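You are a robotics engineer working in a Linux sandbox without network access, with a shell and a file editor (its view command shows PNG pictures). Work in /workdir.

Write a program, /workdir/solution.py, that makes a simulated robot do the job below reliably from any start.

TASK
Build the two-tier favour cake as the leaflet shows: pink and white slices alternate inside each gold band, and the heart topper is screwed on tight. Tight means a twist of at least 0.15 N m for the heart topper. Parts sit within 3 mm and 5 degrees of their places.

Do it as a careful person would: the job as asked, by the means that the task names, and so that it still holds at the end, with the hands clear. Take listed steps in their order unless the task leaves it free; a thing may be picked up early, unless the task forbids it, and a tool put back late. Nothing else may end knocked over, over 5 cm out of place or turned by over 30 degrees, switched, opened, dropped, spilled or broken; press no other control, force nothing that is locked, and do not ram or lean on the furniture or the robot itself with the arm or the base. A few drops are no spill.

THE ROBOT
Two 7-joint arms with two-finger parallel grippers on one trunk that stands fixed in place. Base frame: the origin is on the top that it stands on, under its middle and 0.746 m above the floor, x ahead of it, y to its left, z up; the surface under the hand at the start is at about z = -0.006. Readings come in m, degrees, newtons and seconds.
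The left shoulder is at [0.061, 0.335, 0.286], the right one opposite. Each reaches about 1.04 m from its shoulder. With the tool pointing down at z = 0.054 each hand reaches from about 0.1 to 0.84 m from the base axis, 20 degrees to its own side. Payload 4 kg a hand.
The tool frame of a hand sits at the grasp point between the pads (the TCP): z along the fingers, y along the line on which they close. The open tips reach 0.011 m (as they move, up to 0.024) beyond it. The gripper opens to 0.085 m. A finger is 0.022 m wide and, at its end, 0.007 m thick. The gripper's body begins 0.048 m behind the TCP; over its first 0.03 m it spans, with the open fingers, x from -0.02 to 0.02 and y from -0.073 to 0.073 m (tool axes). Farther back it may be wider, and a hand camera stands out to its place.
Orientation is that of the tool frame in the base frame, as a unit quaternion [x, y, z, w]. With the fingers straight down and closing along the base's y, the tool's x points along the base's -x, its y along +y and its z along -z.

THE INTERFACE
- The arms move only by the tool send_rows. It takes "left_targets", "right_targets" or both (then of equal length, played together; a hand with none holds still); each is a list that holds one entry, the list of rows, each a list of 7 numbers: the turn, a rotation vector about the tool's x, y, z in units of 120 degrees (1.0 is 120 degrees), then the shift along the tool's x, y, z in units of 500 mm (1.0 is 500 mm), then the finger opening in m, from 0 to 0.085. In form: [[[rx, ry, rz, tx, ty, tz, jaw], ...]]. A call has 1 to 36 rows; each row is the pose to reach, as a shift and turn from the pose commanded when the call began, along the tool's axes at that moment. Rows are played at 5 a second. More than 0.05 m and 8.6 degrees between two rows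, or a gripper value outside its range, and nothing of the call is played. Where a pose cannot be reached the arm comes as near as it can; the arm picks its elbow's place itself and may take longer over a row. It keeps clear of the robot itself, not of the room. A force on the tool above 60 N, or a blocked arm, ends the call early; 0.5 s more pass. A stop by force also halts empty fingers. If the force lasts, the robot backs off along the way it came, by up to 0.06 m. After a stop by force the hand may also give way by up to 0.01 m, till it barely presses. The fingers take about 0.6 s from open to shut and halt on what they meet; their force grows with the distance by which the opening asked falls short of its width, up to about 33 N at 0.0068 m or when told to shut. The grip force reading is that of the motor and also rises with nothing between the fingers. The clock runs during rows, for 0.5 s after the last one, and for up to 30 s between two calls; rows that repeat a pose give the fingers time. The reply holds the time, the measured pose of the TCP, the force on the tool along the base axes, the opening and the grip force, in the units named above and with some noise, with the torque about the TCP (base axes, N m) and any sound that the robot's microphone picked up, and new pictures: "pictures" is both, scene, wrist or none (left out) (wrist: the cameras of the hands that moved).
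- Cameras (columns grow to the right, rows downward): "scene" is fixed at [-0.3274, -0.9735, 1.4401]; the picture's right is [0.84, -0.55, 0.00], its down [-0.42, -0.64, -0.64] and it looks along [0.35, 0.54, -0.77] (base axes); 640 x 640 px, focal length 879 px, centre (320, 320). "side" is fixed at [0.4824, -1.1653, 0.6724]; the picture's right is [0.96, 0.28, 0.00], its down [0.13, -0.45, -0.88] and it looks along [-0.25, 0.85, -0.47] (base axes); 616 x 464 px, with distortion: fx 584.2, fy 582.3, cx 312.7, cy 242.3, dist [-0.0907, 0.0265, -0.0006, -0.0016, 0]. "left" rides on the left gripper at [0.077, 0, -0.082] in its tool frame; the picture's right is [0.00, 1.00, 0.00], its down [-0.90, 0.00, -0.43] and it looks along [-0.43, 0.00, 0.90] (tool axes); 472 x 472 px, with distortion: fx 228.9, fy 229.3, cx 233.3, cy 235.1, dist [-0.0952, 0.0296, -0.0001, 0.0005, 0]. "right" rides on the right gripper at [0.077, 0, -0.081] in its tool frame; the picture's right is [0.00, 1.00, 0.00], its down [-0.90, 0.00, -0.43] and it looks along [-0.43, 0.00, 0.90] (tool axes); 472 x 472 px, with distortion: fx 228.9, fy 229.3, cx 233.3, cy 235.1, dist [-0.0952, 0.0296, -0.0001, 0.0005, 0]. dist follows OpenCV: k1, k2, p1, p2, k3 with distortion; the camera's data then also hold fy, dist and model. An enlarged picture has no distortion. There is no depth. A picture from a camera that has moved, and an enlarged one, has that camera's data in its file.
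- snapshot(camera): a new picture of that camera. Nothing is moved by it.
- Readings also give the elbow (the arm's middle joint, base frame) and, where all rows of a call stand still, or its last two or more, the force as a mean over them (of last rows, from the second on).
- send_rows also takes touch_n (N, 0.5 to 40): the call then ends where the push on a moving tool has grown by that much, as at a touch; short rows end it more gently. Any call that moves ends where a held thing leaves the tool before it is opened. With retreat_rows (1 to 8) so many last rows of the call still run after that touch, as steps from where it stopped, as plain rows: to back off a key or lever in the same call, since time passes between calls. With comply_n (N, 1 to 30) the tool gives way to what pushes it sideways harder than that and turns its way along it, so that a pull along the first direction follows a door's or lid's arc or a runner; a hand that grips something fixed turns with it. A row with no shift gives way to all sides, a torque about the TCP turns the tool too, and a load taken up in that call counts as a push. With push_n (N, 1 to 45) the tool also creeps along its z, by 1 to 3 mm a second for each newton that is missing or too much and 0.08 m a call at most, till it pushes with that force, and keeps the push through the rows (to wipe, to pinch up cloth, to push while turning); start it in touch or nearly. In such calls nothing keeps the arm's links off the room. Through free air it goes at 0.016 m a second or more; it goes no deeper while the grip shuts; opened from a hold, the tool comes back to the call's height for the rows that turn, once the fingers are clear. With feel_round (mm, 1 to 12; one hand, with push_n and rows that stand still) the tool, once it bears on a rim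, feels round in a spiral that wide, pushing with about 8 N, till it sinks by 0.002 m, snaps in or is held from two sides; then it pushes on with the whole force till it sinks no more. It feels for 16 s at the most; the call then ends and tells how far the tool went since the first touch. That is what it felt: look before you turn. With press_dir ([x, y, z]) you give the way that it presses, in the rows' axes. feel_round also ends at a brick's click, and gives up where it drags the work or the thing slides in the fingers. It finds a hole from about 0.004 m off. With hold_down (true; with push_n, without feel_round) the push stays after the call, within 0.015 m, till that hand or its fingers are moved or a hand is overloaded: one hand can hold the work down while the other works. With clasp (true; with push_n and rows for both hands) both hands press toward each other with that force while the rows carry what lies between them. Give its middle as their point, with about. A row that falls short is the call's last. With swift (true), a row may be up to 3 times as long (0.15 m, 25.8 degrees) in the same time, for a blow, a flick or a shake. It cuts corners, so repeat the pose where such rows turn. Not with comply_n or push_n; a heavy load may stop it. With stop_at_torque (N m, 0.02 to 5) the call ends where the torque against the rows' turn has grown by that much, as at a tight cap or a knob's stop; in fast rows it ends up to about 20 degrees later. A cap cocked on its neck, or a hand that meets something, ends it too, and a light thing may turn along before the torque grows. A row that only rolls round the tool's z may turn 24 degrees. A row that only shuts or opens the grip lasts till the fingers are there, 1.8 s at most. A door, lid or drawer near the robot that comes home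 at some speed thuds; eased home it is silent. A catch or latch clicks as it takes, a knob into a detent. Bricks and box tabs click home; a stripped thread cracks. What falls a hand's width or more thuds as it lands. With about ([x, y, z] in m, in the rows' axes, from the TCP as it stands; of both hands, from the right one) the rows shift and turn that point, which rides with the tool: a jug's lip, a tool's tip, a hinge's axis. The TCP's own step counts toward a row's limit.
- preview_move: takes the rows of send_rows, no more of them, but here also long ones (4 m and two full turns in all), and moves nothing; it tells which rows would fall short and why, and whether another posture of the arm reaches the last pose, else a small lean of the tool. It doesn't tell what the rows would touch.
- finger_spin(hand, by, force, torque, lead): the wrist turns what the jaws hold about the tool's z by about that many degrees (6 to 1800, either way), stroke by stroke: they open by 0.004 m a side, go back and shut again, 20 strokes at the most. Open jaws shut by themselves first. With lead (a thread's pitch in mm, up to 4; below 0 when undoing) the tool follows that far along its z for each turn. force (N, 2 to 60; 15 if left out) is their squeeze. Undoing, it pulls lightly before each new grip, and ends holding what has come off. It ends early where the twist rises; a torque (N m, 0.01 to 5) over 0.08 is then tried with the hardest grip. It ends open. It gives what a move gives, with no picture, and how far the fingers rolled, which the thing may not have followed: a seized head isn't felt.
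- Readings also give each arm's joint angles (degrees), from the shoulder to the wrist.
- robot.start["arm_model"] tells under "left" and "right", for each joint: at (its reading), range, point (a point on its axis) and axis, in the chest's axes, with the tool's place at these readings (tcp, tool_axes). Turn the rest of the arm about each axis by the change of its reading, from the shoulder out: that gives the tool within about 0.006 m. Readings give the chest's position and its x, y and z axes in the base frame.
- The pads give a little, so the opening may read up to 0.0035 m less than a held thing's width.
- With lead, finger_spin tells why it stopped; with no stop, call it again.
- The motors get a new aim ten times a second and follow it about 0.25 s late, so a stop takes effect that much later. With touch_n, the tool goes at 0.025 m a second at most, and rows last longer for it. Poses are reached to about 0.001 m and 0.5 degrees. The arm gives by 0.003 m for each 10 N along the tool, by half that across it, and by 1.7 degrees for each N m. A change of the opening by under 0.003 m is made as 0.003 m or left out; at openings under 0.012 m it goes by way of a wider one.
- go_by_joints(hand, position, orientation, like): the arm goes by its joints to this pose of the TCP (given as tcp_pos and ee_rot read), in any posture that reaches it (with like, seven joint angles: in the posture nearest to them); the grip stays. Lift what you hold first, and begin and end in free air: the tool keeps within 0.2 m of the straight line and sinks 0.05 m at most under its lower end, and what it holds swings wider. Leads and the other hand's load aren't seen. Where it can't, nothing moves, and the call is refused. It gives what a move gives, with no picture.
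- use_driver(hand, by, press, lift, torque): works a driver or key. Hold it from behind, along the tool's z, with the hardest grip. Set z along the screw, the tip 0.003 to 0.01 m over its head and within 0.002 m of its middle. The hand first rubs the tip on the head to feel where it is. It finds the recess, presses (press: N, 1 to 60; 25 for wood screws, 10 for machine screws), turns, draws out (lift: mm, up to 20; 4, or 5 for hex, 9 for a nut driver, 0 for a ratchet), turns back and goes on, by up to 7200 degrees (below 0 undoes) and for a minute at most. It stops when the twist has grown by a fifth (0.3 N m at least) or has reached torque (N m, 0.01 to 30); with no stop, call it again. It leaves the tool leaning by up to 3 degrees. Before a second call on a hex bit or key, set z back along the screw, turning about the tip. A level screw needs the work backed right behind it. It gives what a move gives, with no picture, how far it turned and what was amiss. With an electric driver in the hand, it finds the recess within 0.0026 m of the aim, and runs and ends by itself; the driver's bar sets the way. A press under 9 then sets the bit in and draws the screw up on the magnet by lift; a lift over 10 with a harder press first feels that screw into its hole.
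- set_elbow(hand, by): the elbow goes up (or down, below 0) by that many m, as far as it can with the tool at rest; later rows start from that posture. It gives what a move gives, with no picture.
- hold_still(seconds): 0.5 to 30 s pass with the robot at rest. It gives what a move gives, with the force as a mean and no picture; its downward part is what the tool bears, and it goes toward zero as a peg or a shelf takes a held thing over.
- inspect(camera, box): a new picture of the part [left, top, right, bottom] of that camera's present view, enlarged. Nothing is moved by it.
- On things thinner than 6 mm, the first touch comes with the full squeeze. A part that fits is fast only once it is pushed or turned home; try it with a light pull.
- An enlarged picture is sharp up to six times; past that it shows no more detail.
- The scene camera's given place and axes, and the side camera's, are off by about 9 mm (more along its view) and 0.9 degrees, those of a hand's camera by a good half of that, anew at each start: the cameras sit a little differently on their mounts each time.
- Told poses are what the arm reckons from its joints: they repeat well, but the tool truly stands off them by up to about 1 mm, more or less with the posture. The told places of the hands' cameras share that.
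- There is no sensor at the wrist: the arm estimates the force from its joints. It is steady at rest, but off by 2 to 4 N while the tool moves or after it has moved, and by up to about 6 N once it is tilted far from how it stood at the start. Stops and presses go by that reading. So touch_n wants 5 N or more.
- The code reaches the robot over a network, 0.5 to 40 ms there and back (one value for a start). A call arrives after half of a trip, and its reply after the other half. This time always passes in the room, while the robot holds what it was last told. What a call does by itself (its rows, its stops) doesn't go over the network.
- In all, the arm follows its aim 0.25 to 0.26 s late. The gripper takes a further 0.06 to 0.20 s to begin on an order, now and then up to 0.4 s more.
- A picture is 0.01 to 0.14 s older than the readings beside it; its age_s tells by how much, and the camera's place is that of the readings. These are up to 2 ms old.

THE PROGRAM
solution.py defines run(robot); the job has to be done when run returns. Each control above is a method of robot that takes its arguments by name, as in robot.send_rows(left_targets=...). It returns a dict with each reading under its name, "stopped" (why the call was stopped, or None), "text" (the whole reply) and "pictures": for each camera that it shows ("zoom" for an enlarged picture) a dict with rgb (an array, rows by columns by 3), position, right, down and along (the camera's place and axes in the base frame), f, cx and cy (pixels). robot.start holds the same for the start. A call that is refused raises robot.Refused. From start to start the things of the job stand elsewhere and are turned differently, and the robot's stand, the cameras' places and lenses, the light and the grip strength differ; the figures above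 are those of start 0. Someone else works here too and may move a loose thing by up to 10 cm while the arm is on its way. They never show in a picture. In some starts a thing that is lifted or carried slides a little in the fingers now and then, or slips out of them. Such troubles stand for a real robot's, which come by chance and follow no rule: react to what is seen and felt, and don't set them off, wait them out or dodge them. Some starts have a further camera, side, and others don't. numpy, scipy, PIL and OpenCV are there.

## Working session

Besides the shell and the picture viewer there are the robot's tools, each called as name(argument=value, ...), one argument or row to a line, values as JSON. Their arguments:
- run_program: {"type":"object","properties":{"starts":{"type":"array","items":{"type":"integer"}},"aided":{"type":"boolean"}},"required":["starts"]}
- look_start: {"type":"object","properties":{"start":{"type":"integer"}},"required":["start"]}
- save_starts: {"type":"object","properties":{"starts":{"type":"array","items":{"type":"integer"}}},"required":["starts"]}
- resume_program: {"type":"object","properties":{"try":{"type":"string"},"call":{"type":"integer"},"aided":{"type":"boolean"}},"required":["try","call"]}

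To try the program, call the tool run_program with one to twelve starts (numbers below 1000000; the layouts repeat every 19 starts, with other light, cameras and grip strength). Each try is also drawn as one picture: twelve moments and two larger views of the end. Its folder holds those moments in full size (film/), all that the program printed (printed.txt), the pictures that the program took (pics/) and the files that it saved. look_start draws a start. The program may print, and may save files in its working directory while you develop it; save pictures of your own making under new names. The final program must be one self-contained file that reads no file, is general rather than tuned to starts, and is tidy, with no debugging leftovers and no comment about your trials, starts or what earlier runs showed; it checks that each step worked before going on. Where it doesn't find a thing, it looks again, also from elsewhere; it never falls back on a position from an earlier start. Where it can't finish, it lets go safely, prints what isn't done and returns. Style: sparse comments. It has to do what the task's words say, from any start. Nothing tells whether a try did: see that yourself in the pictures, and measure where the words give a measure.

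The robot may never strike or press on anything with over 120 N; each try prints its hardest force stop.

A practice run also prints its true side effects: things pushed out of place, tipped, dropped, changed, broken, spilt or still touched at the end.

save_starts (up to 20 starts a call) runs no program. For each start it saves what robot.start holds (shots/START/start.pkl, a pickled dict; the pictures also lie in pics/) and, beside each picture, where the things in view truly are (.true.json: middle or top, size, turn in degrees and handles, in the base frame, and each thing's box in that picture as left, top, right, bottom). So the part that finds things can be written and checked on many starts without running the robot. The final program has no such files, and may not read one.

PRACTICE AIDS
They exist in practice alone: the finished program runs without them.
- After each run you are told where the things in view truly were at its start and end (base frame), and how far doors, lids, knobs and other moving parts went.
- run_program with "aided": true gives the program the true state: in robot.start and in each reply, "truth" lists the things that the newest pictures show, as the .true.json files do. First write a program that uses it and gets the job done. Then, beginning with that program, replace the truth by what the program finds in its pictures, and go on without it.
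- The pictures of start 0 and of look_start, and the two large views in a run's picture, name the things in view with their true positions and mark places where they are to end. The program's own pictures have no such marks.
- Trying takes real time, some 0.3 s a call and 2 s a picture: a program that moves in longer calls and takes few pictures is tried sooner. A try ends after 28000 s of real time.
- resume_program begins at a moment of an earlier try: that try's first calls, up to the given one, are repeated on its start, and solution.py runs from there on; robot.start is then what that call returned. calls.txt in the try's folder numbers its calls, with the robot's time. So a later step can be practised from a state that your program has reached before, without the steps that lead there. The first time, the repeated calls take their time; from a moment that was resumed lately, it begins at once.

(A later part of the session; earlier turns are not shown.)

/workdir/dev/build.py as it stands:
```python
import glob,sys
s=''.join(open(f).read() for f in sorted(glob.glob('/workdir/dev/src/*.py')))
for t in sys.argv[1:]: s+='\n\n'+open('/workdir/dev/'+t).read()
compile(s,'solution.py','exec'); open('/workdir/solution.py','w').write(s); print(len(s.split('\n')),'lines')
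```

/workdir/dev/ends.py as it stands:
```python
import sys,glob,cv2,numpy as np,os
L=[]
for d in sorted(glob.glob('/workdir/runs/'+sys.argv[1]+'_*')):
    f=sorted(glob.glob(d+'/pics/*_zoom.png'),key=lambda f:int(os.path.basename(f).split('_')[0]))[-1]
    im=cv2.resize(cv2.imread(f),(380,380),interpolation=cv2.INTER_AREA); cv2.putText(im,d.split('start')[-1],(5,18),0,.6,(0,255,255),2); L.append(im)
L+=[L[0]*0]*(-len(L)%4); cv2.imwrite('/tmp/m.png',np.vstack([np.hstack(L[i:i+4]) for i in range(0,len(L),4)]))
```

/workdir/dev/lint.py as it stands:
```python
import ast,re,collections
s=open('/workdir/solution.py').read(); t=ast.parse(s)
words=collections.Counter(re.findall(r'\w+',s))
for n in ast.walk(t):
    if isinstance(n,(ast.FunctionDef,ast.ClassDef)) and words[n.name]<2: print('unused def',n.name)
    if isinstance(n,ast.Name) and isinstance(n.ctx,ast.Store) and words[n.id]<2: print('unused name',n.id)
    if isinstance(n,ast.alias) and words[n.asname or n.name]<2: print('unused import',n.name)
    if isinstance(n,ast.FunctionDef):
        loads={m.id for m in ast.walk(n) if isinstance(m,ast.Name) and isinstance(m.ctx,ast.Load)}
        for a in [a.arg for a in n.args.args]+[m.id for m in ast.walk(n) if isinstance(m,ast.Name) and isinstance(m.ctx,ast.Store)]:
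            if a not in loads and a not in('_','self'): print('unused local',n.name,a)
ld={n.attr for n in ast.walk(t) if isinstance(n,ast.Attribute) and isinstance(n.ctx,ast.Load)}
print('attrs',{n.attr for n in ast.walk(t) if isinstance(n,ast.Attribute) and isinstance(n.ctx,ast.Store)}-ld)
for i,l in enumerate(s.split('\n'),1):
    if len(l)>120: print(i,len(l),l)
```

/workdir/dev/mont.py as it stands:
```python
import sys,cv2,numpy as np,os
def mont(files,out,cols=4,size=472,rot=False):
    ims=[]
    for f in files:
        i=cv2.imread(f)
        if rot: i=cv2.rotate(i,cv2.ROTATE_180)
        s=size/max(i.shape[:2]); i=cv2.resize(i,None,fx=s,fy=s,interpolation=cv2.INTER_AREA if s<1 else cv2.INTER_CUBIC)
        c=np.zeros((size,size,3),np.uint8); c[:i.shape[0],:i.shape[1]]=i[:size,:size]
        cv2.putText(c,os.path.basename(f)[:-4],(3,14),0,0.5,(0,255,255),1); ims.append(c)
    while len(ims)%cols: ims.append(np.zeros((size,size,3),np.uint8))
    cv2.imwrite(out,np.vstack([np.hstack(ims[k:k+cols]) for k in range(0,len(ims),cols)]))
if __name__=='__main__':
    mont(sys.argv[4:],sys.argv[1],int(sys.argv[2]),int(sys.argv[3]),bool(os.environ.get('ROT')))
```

run_program(
  starts=[120,121,122,123,124,125,126,127,128,129,130,131],
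)

```text
start 120: the program ran to its end; ended at 1345 s after 705 calls; force stops 0; side effects: none; picture: runs/055_start120/film.png
truly, at the start (base frame, m): cake board middle [0.286, 0.047, 0.073], turned -100.0 degrees; long white pillar middle [0.287, -0.355, 0.03], turned -65.0 degrees; large gold band middle [0.379, -0.188, 0.007], turned -100.0 degrees; silver tier plate middle [0.472, 0.103, 0.008], turned -102.0 degrees; short pink pillar middle [0.154, -0.339, 0.015], turned -76.0 degrees; small gold band middle [0.363, -0.204, 0.006], turned -92.0 degrees; large pink cake slice middle [0.22, 0.202, 0.026], turned -102.0 degrees; large white cake slice middle [0.188, 0.419, 0.026], turned -77.0 degrees; large pink cake slice middle [0.263, 0.314, 0.026], turned -100.0 degrees; large white cake slice middle [0.36, 0.186, 0.026], turned -105.0 degrees; large pink cake slice middle [0.385, 0.395, 0.026], turned -67.0 degrees; large white cake slice middle [0.348, 0.274, 0.026], turned -102.0 degrees; large pink cake slice middle [0.448, 0.259, 0.026], turned -109.0 degrees; large white cake slice middle [0.496, 0.348, 0.026], turned -126.0 degrees; small pink cake slice middle [0.185, -0.154, 0.021], turned -101.0 degrees; small white cake slice middle [0.098, 0.037, 0.021], turned -64.0 degrees
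truly, at the end (base frame, m): cake board middle [0.287, 0.048, 0.073], turned -100.0 degrees; long white pillar middle [0.287, 0.048, 0.046], turned -121.0 degrees; large gold band middle [0.287, 0.048, 0.02], turned 176.0 degrees; silver tier plate middle [0.287, 0.048, 0.091], turned 38.0 degrees; short pink pillar middle [0.287, 0.048, 0.12], turned -123.0 degrees; small gold band middle [0.289, 0.048, 0.092], turned -23.0 degrees; large pink cake slice middle [0.334, 0.041, 0.043], turned -98.0 degrees; large white cake slice middle [0.249, 0.019, 0.043], turned 125.0 degrees; large pink cake slice middle [0.294, 0.095, 0.043], turned -9.0 degrees; large white cake slice middle [0.324, 0.076, 0.043], turned -53.0 degrees; large pink cake slice middle [0.24, 0.055, 0.043], turned 81.0 degrees; large white cake slice middle [0.315, 0.01, 0.043], turned -144.0 degrees; large pink cake slice middle [0.281, 0.002, 0.043], turned 171.0 degrees; large white cake slice middle [0.26, 0.085, 0.043], turned 36.0 degrees; small pink cake slice middle [0.276, 0.079, 0.111], turned 21.0 degrees; small white cake slice middle [0.309, 0.074, 0.111], turned -39.0 degrees

start 121: the program ran to its end; ended at 1391 s after 726 calls; force stops 0; side effects: none; picture: runs/055_start121/film.png
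truly, at the start (base frame, m): cake board middle [0.258, 0.055, 0.07], turned -100.0 degrees; long white pillar middle [0.333, -0.321, 0.026], turned -60.0 degrees; large gold band middle [0.385, -0.165, 0.003], turned -100.0 degrees; silver tier plate middle [0.453, 0.085, 0.005], turned -102.0 degrees; short pink pillar middle [0.186, -0.347, 0.011], turned -64.0 degrees; small gold band middle [0.392, -0.159, 0.002], turned -106.0 degrees; large pink cake slice middle [0.257, 0.21, 0.022], turned -97.0 degrees; large white cake slice middle [0.166, 0.359, 0.022], turned -79.0 degrees; large pink cake slice middle [0.272, 0.312, 0.022], turned -117.0 degrees; large white cake slice middle [0.342, 0.184, 0.022], turned -100.0 degrees; large pink cake slice middle [0.36, 0.408, 0.022], turned -94.0 degrees; large white cake slice middle [0.362, 0.277, 0.022], turned -99.0 degrees; large pink cake slice middle [0.459, 0.21, 0.022], turned -104.0 degrees; large white cake slice middle [0.459, 0.373, 0.022], turned -69.0 degrees; small pink cake slice middle [0.08, -0.093, 0.017], turned -129.0 degrees; small white cake slice middle [0.119, 0.024, 0.017], turned -107.0 degrees
truly, at the end (base frame, m): cake board middle [0.258, 0.055, 0.07], turned -99.0 degrees; long white pillar middle [0.259, 0.055, 0.043], turned -68.0 degrees; large gold band middle [0.258, 0.055, 0.017], turned 11.0 degrees; silver tier plate middle [0.258, 0.055, 0.088], turned 38.0 degrees; short pink pillar middle [0.258, 0.054, 0.117], turned -111.0 degrees; small gold band middle [0.259, 0.056, 0.089], turned 12.0 degrees; large pink cake slice middle [0.265, 0.101, 0.039], turned -8.0 degrees; large white cake slice middle [0.287, 0.017, 0.039], turned -143.0 degrees; large pink cake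 slice middle [0.305, 0.048, 0.039], turned -98.0 degrees; large white cake slice middle [0.23, 0.092, 0.039], turned 37.0 degrees; large pink cake slice middle [0.212, 0.061, 0.039], turned 82.0 degrees; large white cake slice middle [0.22, 0.027, 0.039], turned 127.0 degrees; large pink cake slice middle [0.252, 0.009, 0.039], turned 172.0 degrees; large white cake slice middle [0.295, 0.083, 0.039], turned -53.0 degrees; small pink cake slice middle [0.238, 0.029, 0.107], turned 142.0 degrees; small white cake slice middle [0.28, 0.081, 0.107], turned -38.0 degrees

start 122: the program ran to its end; ended at 1191 s after 610 calls; force stops 0; side effects: none; picture: runs/055_start122/film.png
truly, at the start (base frame, m): cake board middle [0.273, -0.072, 0.075], turned -83.0 degrees; long white pillar middle [0.396, -0.39, 0.031], turned -94.0 degrees; large gold band middle [0.446, -0.266, 0.008], turned -82.0 degrees; silver tier plate middle [0.437, 0.061, 0.01], turned -82.0 degrees; short pink pillar middle [0.324, -0.422, 0.016], turned -95.0 degrees; small gold band middle [0.449, -0.273, 0.007], turned -74.0 degrees; large pink cake slice middle [0.111, -0.05, 0.027], turned -115.0 degrees; large white cake slice middle [0.134, 0.236, 0.027], turned -68.0 degrees; large pink cake slice middle [0.118, 0.06, 0.027], turned -52.0 degrees; large white cake slice middle [0.253, 0.071, 0.027], turned -78.0 degrees; large pink cake slice middle [0.259, 0.306, 0.027], turned -93.0 degrees; large white cake slice middle [0.266, 0.201, 0.027], turned -78.0 degrees; large pink cake slice middle [0.384, 0.189, 0.027], turned -82.0 degrees; large white cake slice middle [0.371, 0.292, 0.027], turned -95.0 degrees; small pink cake slice middle [0.173,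 -0.235, 0.022], turned -63.0 degrees; small white cake slice middle [0.12, -0.144, 0.022], turned -81.0 degrees
truly, at the end (base frame, m): cake board middle [0.273, -0.071, 0.075], turned -79.0 degrees; long white pillar middle [0.273, -0.071, 0.048], turned -92.0 degrees; large gold band middle [0.272, -0.071, 0.022], turned -102.0 degrees; silver tier plate middle [0.272, -0.071, 0.092], turned 136.0 degrees; short pink pillar middle [0.272, -0.071, 0.122], turned -86.0 degrees; small gold band middle [0.273, -0.07, 0.094], turned -132.0 degrees; large pink cake slice middle [0.281, -0.116, 0.044], turned -169.0 degrees; large white cake slice middle [0.3, -0.033, 0.044], turned -35.0 degrees; large pink cake slice middle [0.264, -0.025, 0.044], turned 11.0 degrees; large white cake slice middle [0.234, -0.045, 0.044], turned 55.0 degrees; large pink cake slice middle [0.319, -0.062, 0.044], turned -79.0 degrees; large white cake slice middle [0.311, -0.097, 0.044], turned -125.0 degrees; large pink cake slice middle [0.226, -0.079, 0.044], turned 101.0 degrees; large white cake slice middle [0.246, -0.109, 0.044], turned 145.0 degrees; small pink cake slice middle [0.25, -0.044, 0.112], turned 40.0 degrees; small white cake slice middle [0.24, -0.077, 0.112], turned 100.0 degrees

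start 123: the program ran to its end; ended at 1348 s after 698 calls; force stops 0; side effects: none; picture: runs/055_start123/film.png
truly, at the start (base frame, m): cake board middle [0.26, 0.06, 0.073], turned -95.0 degrees; long white pillar middle [0.357, -0.286, 0.03], turned -109.0 degrees; large gold band middle [0.396, -0.157, 0.007], turned -94.0 degrees; silver tier plate middle [0.439, 0.062, 0.008], turned -94.0 degrees; short pink pillar middle [0.298, -0.341, 0.015], turned -98.0 degrees; small gold band middle [0.383, -0.173, 0.006], turned -101.0 degrees; large pink cake slice middle [0.112, 0.168, 0.026], turned -76.0 degrees; large white cake slice middle [0.177, 0.436, 0.026], turned -69.0 degrees; large pink cake slice middle [0.221, 0.244, 0.026], turned -72.0 degrees; large white cake slice middle [0.426, 0.199, 0.026], turned -106.0 degrees; large pink cake slice middle [0.306, 0.426, 0.026], turned -86.0 degrees; large white cake slice middle [0.291, 0.338, 0.026], turned -88.0 degrees; large pink cake slice middle [0.426, 0.283, 0.026], turned -96.0 degrees; large white cake slice middle [0.395, 0.401, 0.026], turned -101.0 degrees; small pink cake slice middle [0.134, -0.126, 0.021], turned -99.0 degrees; small white cake slice middle [0.106, 0.025, 0.021], turned -67.0 degrees
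truly, at the end (base frame, m): cake board middle [0.261, 0.059, 0.073], turned -95.0 degrees; long white pillar middle [0.262, 0.059, 0.047], turned -22.0 degrees; large gold band middle [0.262, 0.059, 0.02], turned 39.0 degrees; silver tier plate middle [0.261, 0.059, 0.091], turned 61.0 degrees; short pink pillar middle [0.261, 0.06, 0.12], turned -130.0 degrees; small gold band middle [0.262, 0.058, 0.093], turned 23.0 degrees; large pink cake slice middle [0.264, 0.105, 0.043], turned -3.0 degrees; large white cake slice middle [0.293, 0.024, 0.043], turned -138.0 degrees; large pink cake slice middle [0.26, 0.012, 0.043], turned 177.0 degrees; large white cake slice middle [0.227, 0.027, 0.043], turned 132.0 degrees; large pink cake slice middle [0.308, 0.056, 0.043], turned -92.0 degrees; large white cake slice middle [0.296, 0.09, 0.043], turned -48.0 degrees; large pink cake slice middle [0.216, 0.061, 0.043], turned 87.0 degrees; large white cake slice middle [0.231, 0.094, 0.043], turned 42.0 degrees; small pink cake slice middle [0.243, 0.03, 0.111], turned 147.0 degrees; small white cake slice middle [0.229, 0.06, 0.111], turned 87.0 degrees

start 124: the program ran to its end; ended at 1561 s after 738 calls; force stops 0; side effects: none; picture: runs/055_start124/film.png
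truly, at the start (base frame, m): cake board middle [0.268, -0.093, 0.073], turned -84.0 degrees; long white pillar middle [0.356, -0.494, 0.03], turned -72.0 degrees; large gold band middle [0.445, -0.276, 0.007], turned -82.0 degrees; silver tier plate middle [0.431, 0.043, 0.008], turned -80.0 degrees; short pink pillar middle [0.294, -0.492, 0.015], turned -92.0 degrees; small gold band middle [0.426, -0.292, 0.006], turned -74.0 degrees; large pink cake slice middle [0.209, 0.054, 0.026], turned -79.0 degrees; large white cake slice middle [0.063, 0.176, 0.026], turned -64.0 degrees; large pink cake slice middle [0.181, 0.16, 0.026], turned -76.0 degrees; large white cake slice middle [0.306, 0.07, 0.026], turned -68.0 degrees; large pink cake slice middle [0.195, 0.271, 0.026], turned -84.0 degrees; large white cake slice middle [0.277, 0.169, 0.026], turned -69.0 degrees; large pink cake slice middle [0.399, 0.164, 0.026], turned -101.0 degrees; large white cake slice middle [0.295, 0.285, 0.026], turned -64.0 degrees; small pink cake slice middle [0.185, -0.31, 0.021], turned -88.0 degrees; small white cake slice middle [0.244, -0.257, 0.021], turned -101.0 degrees
truly, at the end (base frame, m): cake board middle [0.267, -0.092, 0.073], turned -85.0 degrees; long white pillar middle [0.268, -0.091, 0.047], turned -64.0 degrees; large gold band middle [0.268, -0.091, 0.02], turned -105.0 degrees; silver tier plate middle [0.268, -0.092, 0.091], turned -168.0 degrees; short pink pillar middle [0.268, -0.092, 0.121], turned -85.0 degrees; small gold band middle [0.268, -0.092, 0.093], turned -119.0 degrees; large pink cake slice middle [0.273, -0.138, 0.043], turned -172.0 degrees; large white cake slice middle [0.302, -0.119, 0.043], turned -127.0 degrees; large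 pink cake slice middle [0.262, -0.046, 0.043], turned 7.0 degrees; large white cake slice middle [0.231, -0.062, 0.043], turned 53.0 degrees; large pink cake slice middle [0.314, -0.087, 0.043], turned -83.0 degrees; large white cake slice middle [0.24, -0.128, 0.043], turned 142.0 degrees; large pink cake slice middle [0.223, -0.097, 0.043], turned 97.0 degrees; large white cake slice middle [0.296, -0.056, 0.043], turned -38.0 degrees; small pink cake slice middle [0.256, -0.123, 0.111], turned 157.0 degrees; small white cake slice middle [0.288, -0.119, 0.111], turned -143.0 degrees

start 125: the program ran to its end; ended at 1394 s after 507 calls; force stops 0; side effects: none; picture: runs/055_start125/film.png
truly, at the start (base frame, m): cake board middle [0.249, -0.087, 0.073], turned -81.0 degrees; long white pillar middle [0.373, -0.437, 0.03], turned -54.0 degrees; large gold band middle [0.408, -0.283, 0.007], turned -85.0 degrees; silver tier plate middle [0.415, 0.032, 0.008], turned -86.0 degrees; short pink pillar middle [0.295, -0.435, 0.015], turned -49.0 degrees; small gold band middle [0.398, -0.289, 0.006], turned -81.0 degrees; large pink cake slice middle [0.132, 0.062, 0.026], turned -81.0 degrees; large white cake slice middle [0.169, 0.254, 0.026], turned -70.0 degrees; large pink cake slice middle [0.188, 0.163, 0.026], turned -81.0 degrees; large white cake slice middle [0.251, 0.068, 0.026], turned -101.0 degrees; large pink cake slice middle [0.269, 0.256, 0.026], turned -76.0 degrees; large white cake slice middle [0.283, 0.169, 0.026], turned -86.0 degrees; large pink cake slice middle [0.393, 0.171, 0.026], turned -96.0 degrees; large white cake slice middle [0.367, 0.285, 0.026], turned -65.0 degrees; small pink cake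 slice middle [0.103, -0.236, 0.021], turned -105.0 degrees; small white cake slice middle [0.18, -0.273, 0.021], turned -78.0 degrees
truly, at the end (base frame, m): cake board middle [0.249, -0.087, 0.073], turned -81.0 degrees; long white pillar middle [0.248, -0.087, 0.047], turned -48.0 degrees; large gold band middle [0.248, -0.087, 0.02], turned -95.0 degrees; silver tier plate middle [0.415, 0.032, 0.008], turned -86.0 degrees; short pink pillar middle [0.295, -0.435, 0.015], turned -49.0 degrees; small gold band middle [0.398, -0.289, 0.006], turned -81.0 degrees; large pink cake slice middle [0.253, -0.133, 0.043], turned -174.0 degrees; large white cake slice middle [0.277, -0.053, 0.043], turned -39.0 degrees; large pink cake slice middle [0.244, -0.04, 0.043], turned 6.0 degrees; large white cake slice middle [0.284, -0.117, 0.043], turned -129.0 degrees; large pink cake slice middle [0.294, -0.083, 0.043], turned -84.0 degrees; large white cake slice middle [0.213, -0.058, 0.043], turned 50.0 degrees; large pink cake slice middle [0.409, 0.079, 0.035], turned 15.0 degrees; large white cake slice middle [0.219, -0.123, 0.043], turned 140.0 degrees; small pink cake slice middle [0.103, -0.236, 0.021], turned -105.0 degrees; small white cake slice middle [0.18, -0.273, 0.021], turned -78.0 degrees
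Stopped, because no large slice is in sight. Not done: large slice, tier plate, short pillar, small band, small slice, heart topper.

start 126: the program ran to its end; ended at 1669 s after 751 calls; force stops 0; side effects: none; picture: runs/055_start126/film.png
truly, at the start (base frame, m): cake board middle [0.278, -0.06, 0.067], turned -83.0 degrees; long white pillar middle [0.423, -0.381, 0.023], turned -113.0 degrees; large gold band middle [0.437, -0.256, 0.0], turned -83.0 degrees; silver tier plate middle [0.43, 0.071, 0.002], turned -83.0 degrees; short pink pillar middle [0.25, -0.42, 0.008], turned -76.0 degrees; small gold band middle [0.446, -0.233, -0.001], turned -81.0 degrees; large pink cake slice middle [0.115, 0.023, 0.019], turned -90.0 degrees; large white cake slice middle [0.089, 0.143, 0.019], turned -96.0 degrees; large pink cake slice middle [0.186, 0.154, 0.019], turned -99.0 degrees; large white cake slice middle [0.308, 0.09, 0.019], turned -90.0 degrees; large pink cake slice middle [0.188, 0.306, 0.019], turned -81.0 degrees; large white cake slice middle [0.279, 0.212, 0.019], turned -77.0 degrees; large pink cake slice middle [0.379, 0.193, 0.019], turned -87.0 degrees; large white cake slice middle [0.374, 0.314, 0.019], turned -87.0 degrees; small pink cake slice middle [0.144, -0.238, 0.014], turned -102.0 degrees; small white cake slice middle [0.231, -0.224, 0.014], turned -82.0 degrees
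truly, at the end (base frame, m): cake board middle [0.278, -0.059, 0.067], turned -81.0 degrees; long white pillar middle [0.277, -0.059, 0.04], turned -131.0 degrees; large gold band middle [0.277, -0.06, 0.014], turned -120.0 degrees; silver tier plate middle [0.278, -0.059, 0.085], turned 134.0 degrees; short pink pillar middle [0.278, -0.059, 0.114], turned -91.0 degrees; small gold band middle [0.278, -0.06, 0.086], turned -144.0 degrees; large pink cake slice middle [0.284, -0.105, 0.036], turned -172.0 degrees; large white cake slice middle [0.305, -0.022, 0.036], turned -37.0 degrees; large pink cake slice middle [0.232, -0.066, 0.036], turned 98.0 degrees; large white cake slice middle [0.24, -0.031, 0.036], turned 53.0 degrees; large pink cake slice middle [0.325, -0.053, 0.036], turned -82.0 degrees; large white cake slice middle [0.315, -0.088, 0.036], turned -127.0 degrees; large pink cake slice middle [0.271, -0.013, 0.036], turned 8.0 degrees; large white cake slice middle [0.25, -0.096, 0.036], turned 143.0 degrees; small pink cake slice middle [0.311, -0.055, 0.104], turned -85.0 degrees; small white cake slice middle [0.291, -0.029, 0.104], turned -23.0 degrees

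start 127: the program ran to its end; ended at 1332 s after 710 calls; force stops 0; side effects: none; picture: runs/055_start127/film.png
truly, at the start (base frame, m): cake board middle [0.242, 0.008, 0.07], turned -86.0 degrees; long white pillar middle [0.439, -0.346, 0.026], turned -83.0 degrees; large gold band middle [0.431, -0.178, 0.003], turned -82.0 degrees; silver tier plate middle [0.421, 0.091, 0.005], turned -84.0 degrees; short pink pillar middle [0.371, -0.374, 0.011], turned -73.0 degrees; small gold band middle [0.425, -0.18, 0.002], turned -70.0 degrees; large pink cake slice middle [0.194, 0.16, 0.022], turned -81.0 degrees; large white cake slice middle [0.084, 0.198, 0.022], turned -102.0 degrees; large pink cake slice middle [0.187, 0.245, 0.022], turned -91.0 degrees; large white cake slice middle [0.284, 0.161, 0.022], turned -82.0 degrees; large pink cake slice middle [0.194, 0.335, 0.022], turned -86.0 degrees; large white cake slice middle [0.282, 0.264, 0.022], turned -88.0 degrees; large pink cake slice middle [0.433, 0.265, 0.022], turned -82.0 degrees; large white cake slice middle [0.344, 0.394, 0.022], turned -54.0 degrees; small pink cake slice middle [0.147, -0.174, 0.017], turned -101.0 degrees; small white cake slice middle [0.213, -0.149, 0.017], turned -76.0 degrees
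truly, at the end (base frame, m): cake board middle [0.24, 0.009, 0.07], turned -83.0 degrees; long white pillar middle [0.24, 0.01, 0.043], turned -147.0 degrees; large gold band middle [0.24, 0.009, 0.017], turned -27.0 degrees; silver tier plate middle [0.241, 0.009, 0.088], turned -118.0 degrees; short pink pillar middle [0.241, 0.009, 0.117], turned 55.0 degrees; small gold band middle [0.241, 0.009, 0.089], turned -23.0 degrees; large pink cake slice middle [0.231, 0.055, 0.039], turned 11.0 degrees; large white cake slice middle [0.267, 0.047, 0.039], turned -34.0 degrees; large pink cake slice middle [0.285, 0.017, 0.039], turned -79.0 degrees; large white cake slice middle [0.202, 0.035, 0.039], turned 55.0 degrees; large pink cake slice middle [0.194, 0.0, 0.039], turned 100.0 degrees; large white cake slice middle [0.279, -0.018, 0.039], turned -125.0 degrees; large pink cake slice middle [0.249, -0.037, 0.039], turned -169.0 degrees; large white cake slice middle [0.214, -0.029, 0.039], turned 145.0 degrees; small pink cake slice middle [0.229, -0.022, 0.107], turned 160.0 degrees; small white cake slice middle [0.251, 0.041, 0.107], turned -20.0 degrees

start 128: the program ran to its end; ended at 1204 s after 494 calls; force stops 0; side effects: none; picture: runs/055_start128/film.png
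truly, at the start (base frame, m): cake board middle [0.289, -0.071, 0.072], turned -83.0 degrees; long white pillar middle [0.3, -0.451, 0.028], turned -52.0 degrees; large gold band middle [0.449, -0.267, 0.005], turned -83.0 degrees; silver tier plate middle [0.461, -0.021, 0.007], turned -78.0 degrees; short pink pillar middle [0.451, -0.445, 0.013], turned -85.0 degrees; small gold band middle [0.429, -0.257, 0.004], turned -100.0 degrees; large pink cake slice middle [0.172, 0.074, 0.025], turned -85.0 degrees; large white cake slice middle [0.118, 0.24, 0.025], turned -72.0 degrees; large pink cake slice middle [0.177, 0.161, 0.025], turned -77.0 degrees; large white cake slice middle [0.331, 0.09, 0.025], turned -61.0 degrees; large pink cake slice middle [0.268, 0.297, 0.025], turned -81.0 degrees; large white cake slice middle [0.272, 0.205, 0.025], turned -97.0 degrees; large pink cake slice middle [0.451, 0.105, 0.025], turned -99.0 degrees; large white cake slice middle [0.39, 0.223, 0.025], turned -108.0 degrees; small pink cake slice middle [0.207, -0.307, 0.02], turned -94.0 degrees; small white cake slice middle [0.147, -0.143, 0.02], turned -64.0 degrees
truly, at the end (base frame, m): 
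Stopped, because no tier plate is in sight. Not done: tier plate, short pillar, small band, small slice, heart topper.

start 129: the program ran to its end; ended at 1520 s after 753 calls; force stops 0; side effects: none; picture: runs/055_start129/film.png
truly, at the start (base frame, m): cake board middle [0.294, -0.051, 0.068], turned -80.0 degrees; long white pillar middle [0.476, -0.396, 0.024], turned -50.0 degrees; large gold band middle [0.471, -0.226, 0.001], turned -78.0 degrees; silver tier plate middle [0.438, 0.099, 0.003], turned -78.0 degrees; short pink pillar middle [0.42, -0.399, 0.009], turned -61.0 degrees; small gold band middle [0.453, -0.222, 0.0], turned -68.0 degrees; large pink cake slice middle [0.175, 0.087, 0.02], turned -66.0 degrees; large white cake slice middle [0.088, 0.214, 0.02], turned -97.0 degrees; large pink cake slice middle [0.195, 0.182, 0.02], turned -82.0 degrees; large white cake slice middle [0.291, 0.097, 0.02], turned -72.0 degrees; large pink cake slice middle [0.228, 0.283, 0.02], turned -98.0 degrees; large white cake slice middle [0.286, 0.199, 0.02], turned -78.0 degrees; large pink cake slice middle [0.383, 0.23, 0.02], turned -87.0 degrees; large white cake slice middle [0.37, 0.352, 0.02], turned -63.0 degrees; small pink cake slice middle [0.189, -0.266, 0.015], turned -94.0 degrees; small white cake slice middle [0.109, -0.091, 0.015], turned -39.0 degrees
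truly, at the end (base frame, m): cake board middle [0.294, -0.051, 0.068], turned -77.0 degrees; long white pillar middle [0.294, -0.051, 0.041], turned -138.0 degrees; large gold band middle [0.294, -0.051, 0.015], turned -32.0 degrees; silver tier plate middle [0.295, -0.051, 0.086], turned 83.0 degrees; short pink pillar middle [0.295, -0.051, 0.115], turned -46.0 degrees; small gold band middle [0.294, -0.053, 0.087], turned -43.0 degrees; large pink cake slice middle [0.283, -0.006, 0.037], turned 15.0 degrees; large white cake slice middle [0.318, -0.011, 0.037], turned -30.0 degrees; large pink cake slice middle [0.249, -0.064, 0.037], turned 105.0 degrees; large white cake slice middle [0.254, -0.028, 0.037], turned 60.0 degrees; large pink cake slice middle [0.34, -0.039, 0.037], turned -75.0 degrees; large white cake slice middle [0.335, -0.075, 0.037], turned -120.0 degrees; large pink cake slice middle [0.307, -0.097, 0.037], turned -165.0 degrees; large white cake slice middle [0.271, -0.092, 0.037], turned 150.0 degrees; small pink cake slice middle [0.271, -0.028, 0.105], turned 44.0 degrees; small white cake slice middle [0.318, -0.076, 0.105], turned -136.0 degrees

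start 130: the program ran to its end; ended at 1886 s after 835 calls; force stops 0; side effects: none; picture: runs/055_start130/film.png
truly, at the start (base frame, m): cake board middle [0.248, 0.08, 0.068], turned -106.0 degrees; long white pillar middle [0.343, -0.323, 0.025], turned -109.0 degrees; large gold band middle [0.336, -0.155, 0.002], turned -104.0 degrees; silver tier plate middle [0.449, 0.152, 0.003], turned -104.0 degrees; short pink pillar middle [0.119, -0.258, 0.01], turned -76.0 degrees; small gold band middle [0.333, -0.167, 0.001], turned -117.0 degrees; large pink cake slice middle [0.228, 0.257, 0.021], turned -100.0 degrees; large white cake slice middle [0.18, 0.444, 0.021], turned -111.0 degrees; large pink cake slice middle [0.193, 0.351, 0.021], turned -97.0 degrees; large white cake slice middle [0.311, 0.237, 0.021], turned -105.0 degrees; large pink cake slice middle [0.365, 0.43, 0.021], turned -73.0 degrees; large white cake slice middle [0.32, 0.337, 0.021], turned -118.0 degrees; large pink cake slice middle [0.418, 0.286, 0.021], turned -116.0 degrees; large white cake slice middle [0.492, 0.361, 0.021], turned -98.0 degrees; small pink cake slice middle [0.079, -0.039, 0.016], turned -119.0 degrees; small white cake slice middle [0.085, 0.051, 0.016], turned -102.0 degrees
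truly, at the end (base frame, m): cake board middle [0.248, 0.081, 0.068], turned -106.0 degrees; long white pillar middle [0.249, 0.081, 0.041], turned -122.0 degrees; large gold band middle [0.249, 0.081, 0.015], turned 48.0 degrees; silver tier plate middle [0.248, 0.081, 0.086], turned 38.0 degrees; short pink pillar middle [0.249, 0.082, 0.115], turned -138.0 degrees; small gold band middle [0.248, 0.081, 0.087], turned -67.0 degrees; large pink cake slice middle [0.294, 0.071, 0.038], turned -104.0 degrees; large white cake slice middle [0.273, 0.042, 0.038], turned -147.0 degrees; large pink cake slice middle [0.26, 0.126, 0.038], turned -14.0 degrees; large white cake slice middle [0.208, 0.058, 0.038], turned 123.0 degrees; large pink cake slice middle [0.203, 0.093, 0.038], turned 77.0 degrees; large white cake slice middle [0.224, 0.122, 0.038], turned 31.0 degrees; large pink cake slice middle [0.237, 0.037, 0.038], turned 169.0 degrees; large white cake slice middle [0.288, 0.106, 0.038], turned -59.0 degrees; small pink cake slice middle [0.226, 0.057, 0.106], turned 137.0 degrees; small white cake slice middle [0.215, 0.089, 0.106], turned 76.0 degrees

start 131: the program ran to its end; ended at 1458 s after 674 calls; force stops 0; side effects: none; picture: runs/055_start131/film.png
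truly, at the start (base frame, m): cake board middle [0.215, 0.136, 0.076], turned -97.0 degrees; long white pillar middle [0.206, -0.283, 0.032], turned -115.0 degrees; large gold band middle [0.346, -0.104, 0.009], turned -96.0 degrees; silver tier plate middle [0.403, 0.186, 0.011], turned -93.0 degrees; short pink pillar middle [0.149, -0.161, 0.017], turned -114.0 degrees; small gold band middle [0.354, -0.104, 0.008], turned -98.0 degrees; large pink cake slice middle [0.171, 0.288, 0.029], turned -96.0 degrees; large white cake slice middle [0.185, 0.502, 0.029], turned -62.0 degrees; large pink cake slice middle [0.177, 0.389, 0.029], turned -99.0 degrees; large white cake slice middle [0.273, 0.274, 0.029], turned -101.0 degrees; large pink cake slice middle [0.28, 0.46, 0.029], turned -104.0 degrees; large white cake slice middle [0.298, 0.371, 0.029], turned -82.0 degrees; large pink cake slice middle [0.445, 0.307, 0.029], turned -114.0 degrees; large white cake slice middle [0.438, 0.456, 0.029], turned -101.0 degrees; small pink cake slice middle [0.155, -0.084, 0.024], turned -106.0 degrees; small white cake slice middle [0.101, -0.019, 0.024], turned -89.0 degrees
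truly, at the end (base frame, m): cake board middle [0.215, 0.136, 0.076], turned -93.0 degrees; long white pillar middle [0.216, 0.137, 0.049], turned -160.0 degrees; large gold band middle [0.214, 0.135, 0.023], turned 81.0 degrees; silver tier plate middle [0.215, 0.136, 0.094], turned 173.0 degrees; short pink pillar middle [0.215, 0.136, 0.123], turned -148.0 degrees; small gold band middle [0.215, 0.137, 0.095], turned -80.0 degrees; large pink cake slice middle [0.216, 0.182, 0.046], turned -3.0 degrees; large white cake slice middle [0.249, 0.167, 0.046], turned -47.0 degrees; large pink cake slice middle [0.26, 0.133, 0.046], turned -92.0 degrees; large white cake slice middle [0.18, 0.104, 0.046], turned 132.0 degrees; large pink cake slice middle [0.168, 0.139, 0.046], turned 89.0 degrees; large white cake slice middle [0.245, 0.101, 0.046], turned -138.0 degrees; large pink cake slice middle [0.213, 0.089, 0.046], turned 177.0 degrees; large white cake slice middle [0.184, 0.17, 0.046], turned 43.0 degrees; small pink cake slice middle [0.2, 0.165, 0.114], turned 27.0 degrees; small white cake slice middle [0.232, 0.164, 0.114], turned -33.0 degrees
```

```bash
cd /workdir/dev; for s in 125 128; do echo == $s; grep -E "TROUBLE|CHECK|CRASH" ../runs/055_start$s/log.txt | sed 's/  */ /g' | cut -c1-140 | awk '!/stray/ || $NF>0.62' | head -40; done; grep -c "CHECK tight" ../runs/055_start*/log.txt; grep -h RELEASE ../runs/055_start*/log.txt | awk '{print $4,$5,$6}' | sort | uniq -c
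```

```text
== 125
[223] CHECK RELEASE pink large slice row 23 [ 39.1 62.9 246.1]
[223] TROUBLE the left hand did not get there (released)
[260] CHECK oncake pink large slice
[280] TROUBLE no large slice is in sight
[317] CHECK oncake pink large slice
[317] TROUBLE no large slice is in sight
[353] CHECK oncake pink large slice
[353] TROUBLE no large slice is in sight
[389] CHECK oncake pink large slice [291.4 -78.1 85.9] [ 13.6 -63.3 -55. ] 0.37
[389] TROUBLE no large slice is in sight
[428] CHECK oncake pink large slice
[428] TROUBLE no large slice is in sight
[466] CHECK oncake pink large slice
[466] TROUBLE no large slice is in sight
[504] CHECK oncake pink large slice [ 257. -109.3 81.6] [ 71.8 -45.6 -1.9] 0.38
[504] TROUBLE no large slice is in sight
[504] TROUBLE no large slice is in sight
== 128
[87] TROUBLE the white large slice is not where it was
[273] CHECK RELEASE white tier plate row 14 [ 22.3 41.1 211. ]
[273] TROUBLE the right hand did not get there (released)
[309] CHECK oncake white tier plate [336.8 -7.4 49.4] [ -69.5 -46.1 -121. ] 0.72
[309] CHECK seated white tier plate [ 54.6 57.6 -28.9] [ -73.9 -42.9 -126.5]
[344] CHECK RELEASE white tier plate row 1 [-49.9 -6.4 200.1]
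[344] TROUBLE the left hand did not get there (released)
[381] CHECK oncake white tier plate [157.8 -85.2 26.7] [-114.9 52.3 -13.5] 0.58
[381] TROUBLE no tier plate is in sight
[417] CHECK oncake white tier plate [155.3 -81.4 27.2] [-127.3 -67.6 -64.2] 0.58
[417] TROUBLE no tier plate is in sight
[454] CHECK oncake white tier plate [144.8 -82.2 9.7] [-115. -71.5 -59.6] 0.60
[454] TROUBLE no tier plate is in sight
[491] CHECK oncake white tier plate [145.7 -79.9 15.4] [-109.7 55.7 4.7] 0.62
[491] TROUBLE no tier plate is in sight
[491] TROUBLE no tier plate is in sight
../runs/055_start120/log.txt:1
../runs/055_start121/log.txt:1
../runs/055_start122/log.txt:1
../runs/055_start123/log.txt:1
../runs/055_start124/log.txt:1
../runs/055_start125/log.txt:0
../runs/055_start126/log.txt:1
../runs/055_start127/log.txt:1
../runs/055_start128/log.txt:0
../runs/055_start129/log.txt:1
../runs/055_start130/log.txt:1
../runs/055_start131/log.txt:1
      3 gold small band
     11 pink large slice
      2 pink short pillar
      5 pink small slice
      2 red heart topper
      7 white large slice
      2 white long pillar
      6 white small slice
      4 white tier plate
```

```bash
cd /workdir/dev; python ends.py 055
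```

```text
(no output)
```

View /tmp/m.png

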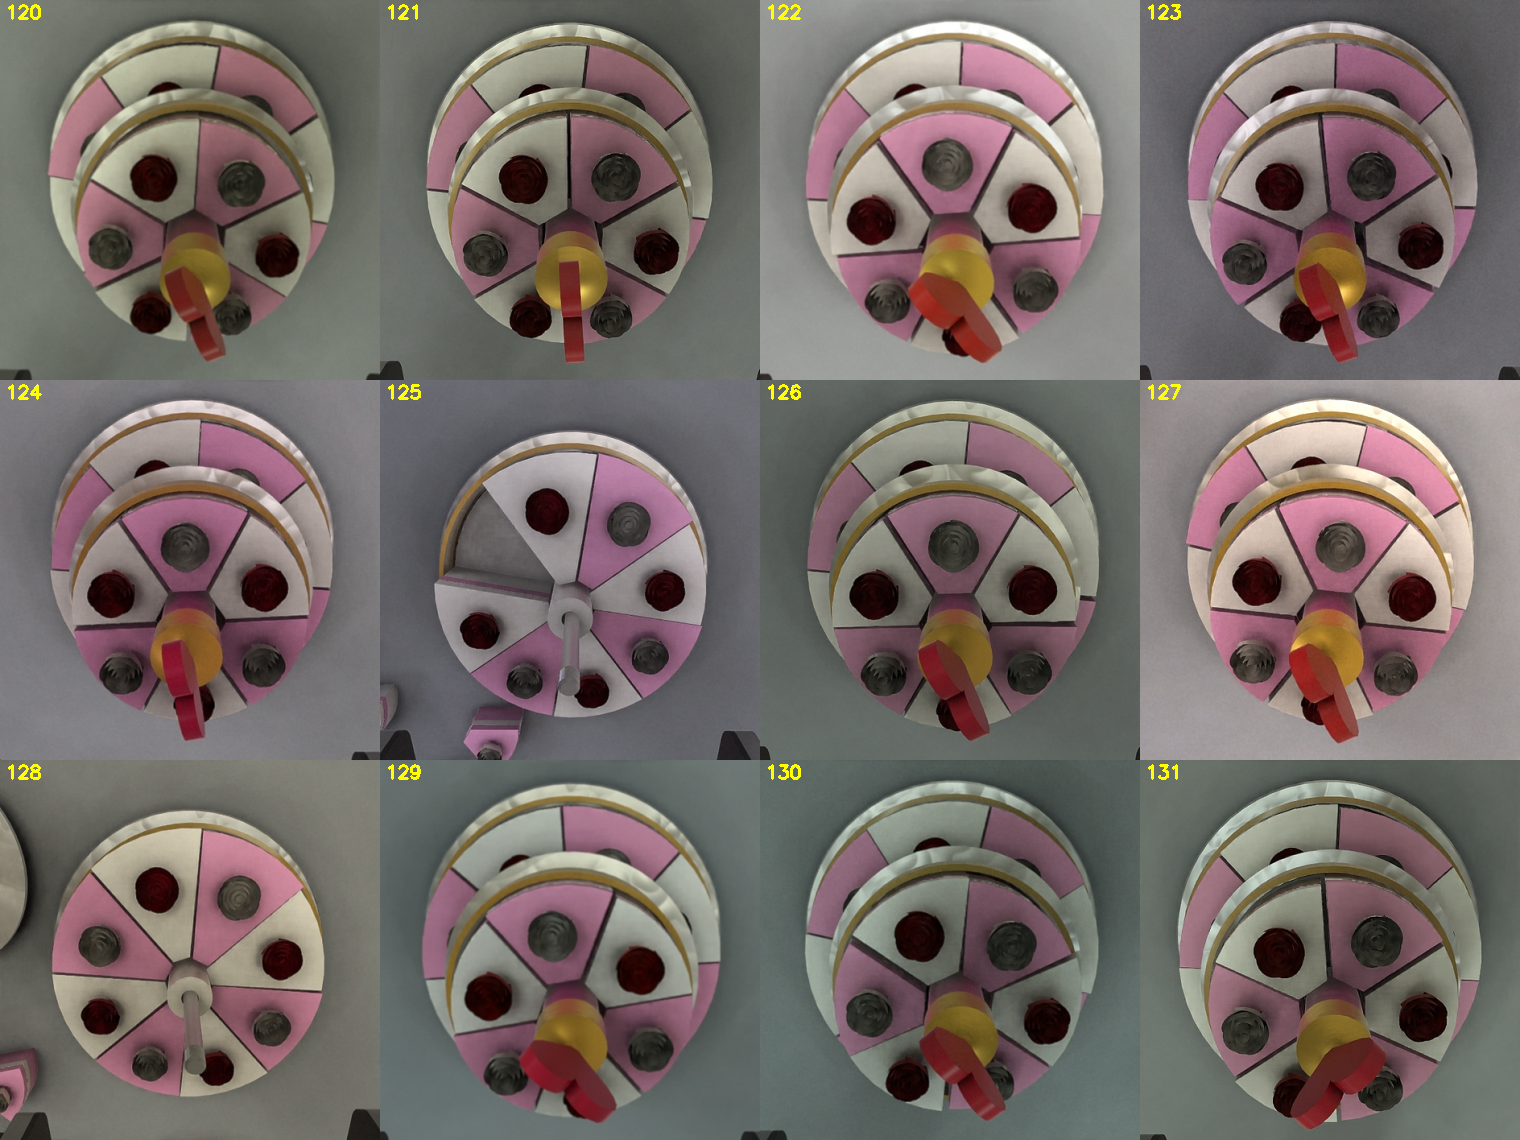

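```bash
cd /workdir/dev; ls -la /tmp/m.png; cat ends.py; ls ../runs/055_start125/pics | tail -30 | tr '\n' ' '
```

```text
-rw-r--r-- 1 agent agent 2358182 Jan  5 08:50 /tmp/m.png
import sys,glob,cv2,numpy as np,os
L=[]
for d in sorted(glob.glob('/workdir/runs/'+sys.argv[1]+'_*')):
    f=sorted(glob.glob(d+'/pics/*_zoom.png'),key=lambda f:int(os.path.basename(f).split('_')[0]))[-1]
    im=cv2.resize(cv2.imread(f),(380,380),interpolation=cv2.INTER_AREA); cv2.putText(im,d.split('start')[-1],(5,18),0,.6,(0,255,255),2); L.append(im)
L+=[L[0]*0]*(-len(L)%4); cv2.imwrite('/tmp/m.png',np.vstack([np.hstack(L[i:i+4]) for i in range(0,len(L),4)]))
524_zoom.json 524_zoom.png 526_right.json 526_right.png 528_right.json 528_right.png 530_right.json 530_right.png 533_right.json 533_right.png 536_left.json 536_left.png 538_left.json 538_left.png 541_left.json 541_left.png 544_left.json 544_left.png 546_left.json 546_left.png 548_left.json 548_left.png 551_right.json 551_right.png 552_zoom.json 552_zoom.png 554_right.json 554_right.png 555_zoom.json 555_zoom.png 
```

```bash
cd /workdir/dev; P=../runs/055_start125/pics; python mont.py /tmp/m2.png 3 472 $P/530_right.png $P/533_right.png $P/544_left.png $P/528_right.png $P/546_left.png $P/536_left.png
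```

```text
(no output)
```

View /tmp/m2.png

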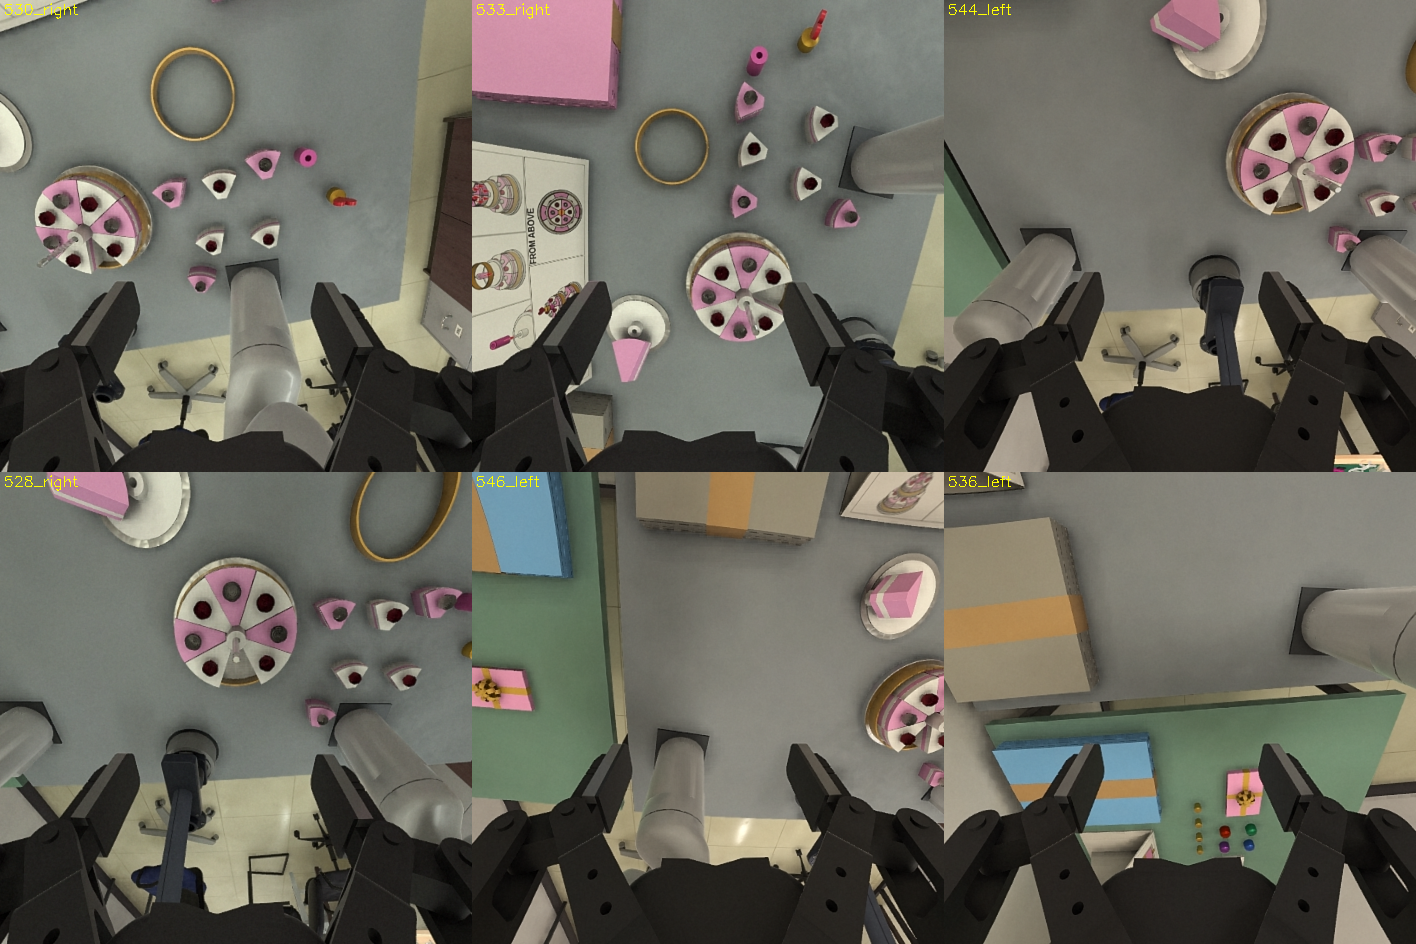

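```bash
cd /workdir/dev; grep -l CRASH ../runs/05[45]_*/log.txt; python build.py; python lint.py; awk 'length>120' ../solution.py | head; grep -n -E "Spy|_pk|say\(|open\(|truth|pickle" ../solution.py; grep -n "#" ../solution.py | grep -v -- "-----" | sed 's/  */ /g' | cut -c1-150; cp ../solution.py final_056.py; md5sum ../solution.py
```

```text
1950 lines
unused def __str__
attrs set()
92: self.edges = np.zeros((0, 13)) # point, tangent, the two faces' normals, sort
203: height: float # of the face that it is known by
204: radius: float # of its footprint
205: period: float # the turn after which it looks the same; 0 if round
206: rose_at: float = 0.0 # from the rod to a slice's rose, which is its origin
757: if kind in BANDS + PILLARS: # they look the same upside down
887:TIGHTEST_FOLD = 0.26 # from the wrist to the shoulder
888:NO_FLIP = 0.35 # from the wrist to an elbow straight over the shoulder, where the arm may flip round
981: ((x - 0.35 * z - np.maximum(abs(y) - 0.3, 0)).max() - 0.46) / 0.035, # the leaflet stands ahead
1018: # The joints stick a little, so one reading is only partly trusted to show a lasting offset.
1094: G: np.ndarray # the tool in the part's frame
1107: if kind not in SLICES and 40 * DEG < abs(tilt): # so that the tips clear the table when the part lies
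1162:# How a part rests that has just missed its seat: mm outward, mm upward, degrees of outward dip.
1165:GAP = 1.5 * MM # between the hand and other things
1168:SNUG = 0.3 # N m; well over what is asked, as the reading wanders
1169:FREE_STROKES = 5 # then a longer one seats the topper without a pause
1170:GIVES_WAY = 0.5 * MM # after a touch
1182: self.H = np.eye(4) # the held part in the tool frame
1184: self.turned = table_turn(robot.start["pictures"]["scene"]) # the leaflet has pink at twelve o'clock
1186: # ---- what is where
1424: # ---- moving
1484: # Grips are looked at from the cheapest on, and only as far as plans are asked for.
1673: down = self.arm.aim # a band that has caught on the disc drops over it when it is moved about
841d82561deb249133a2838e1364ab6e  ../solution.py
```

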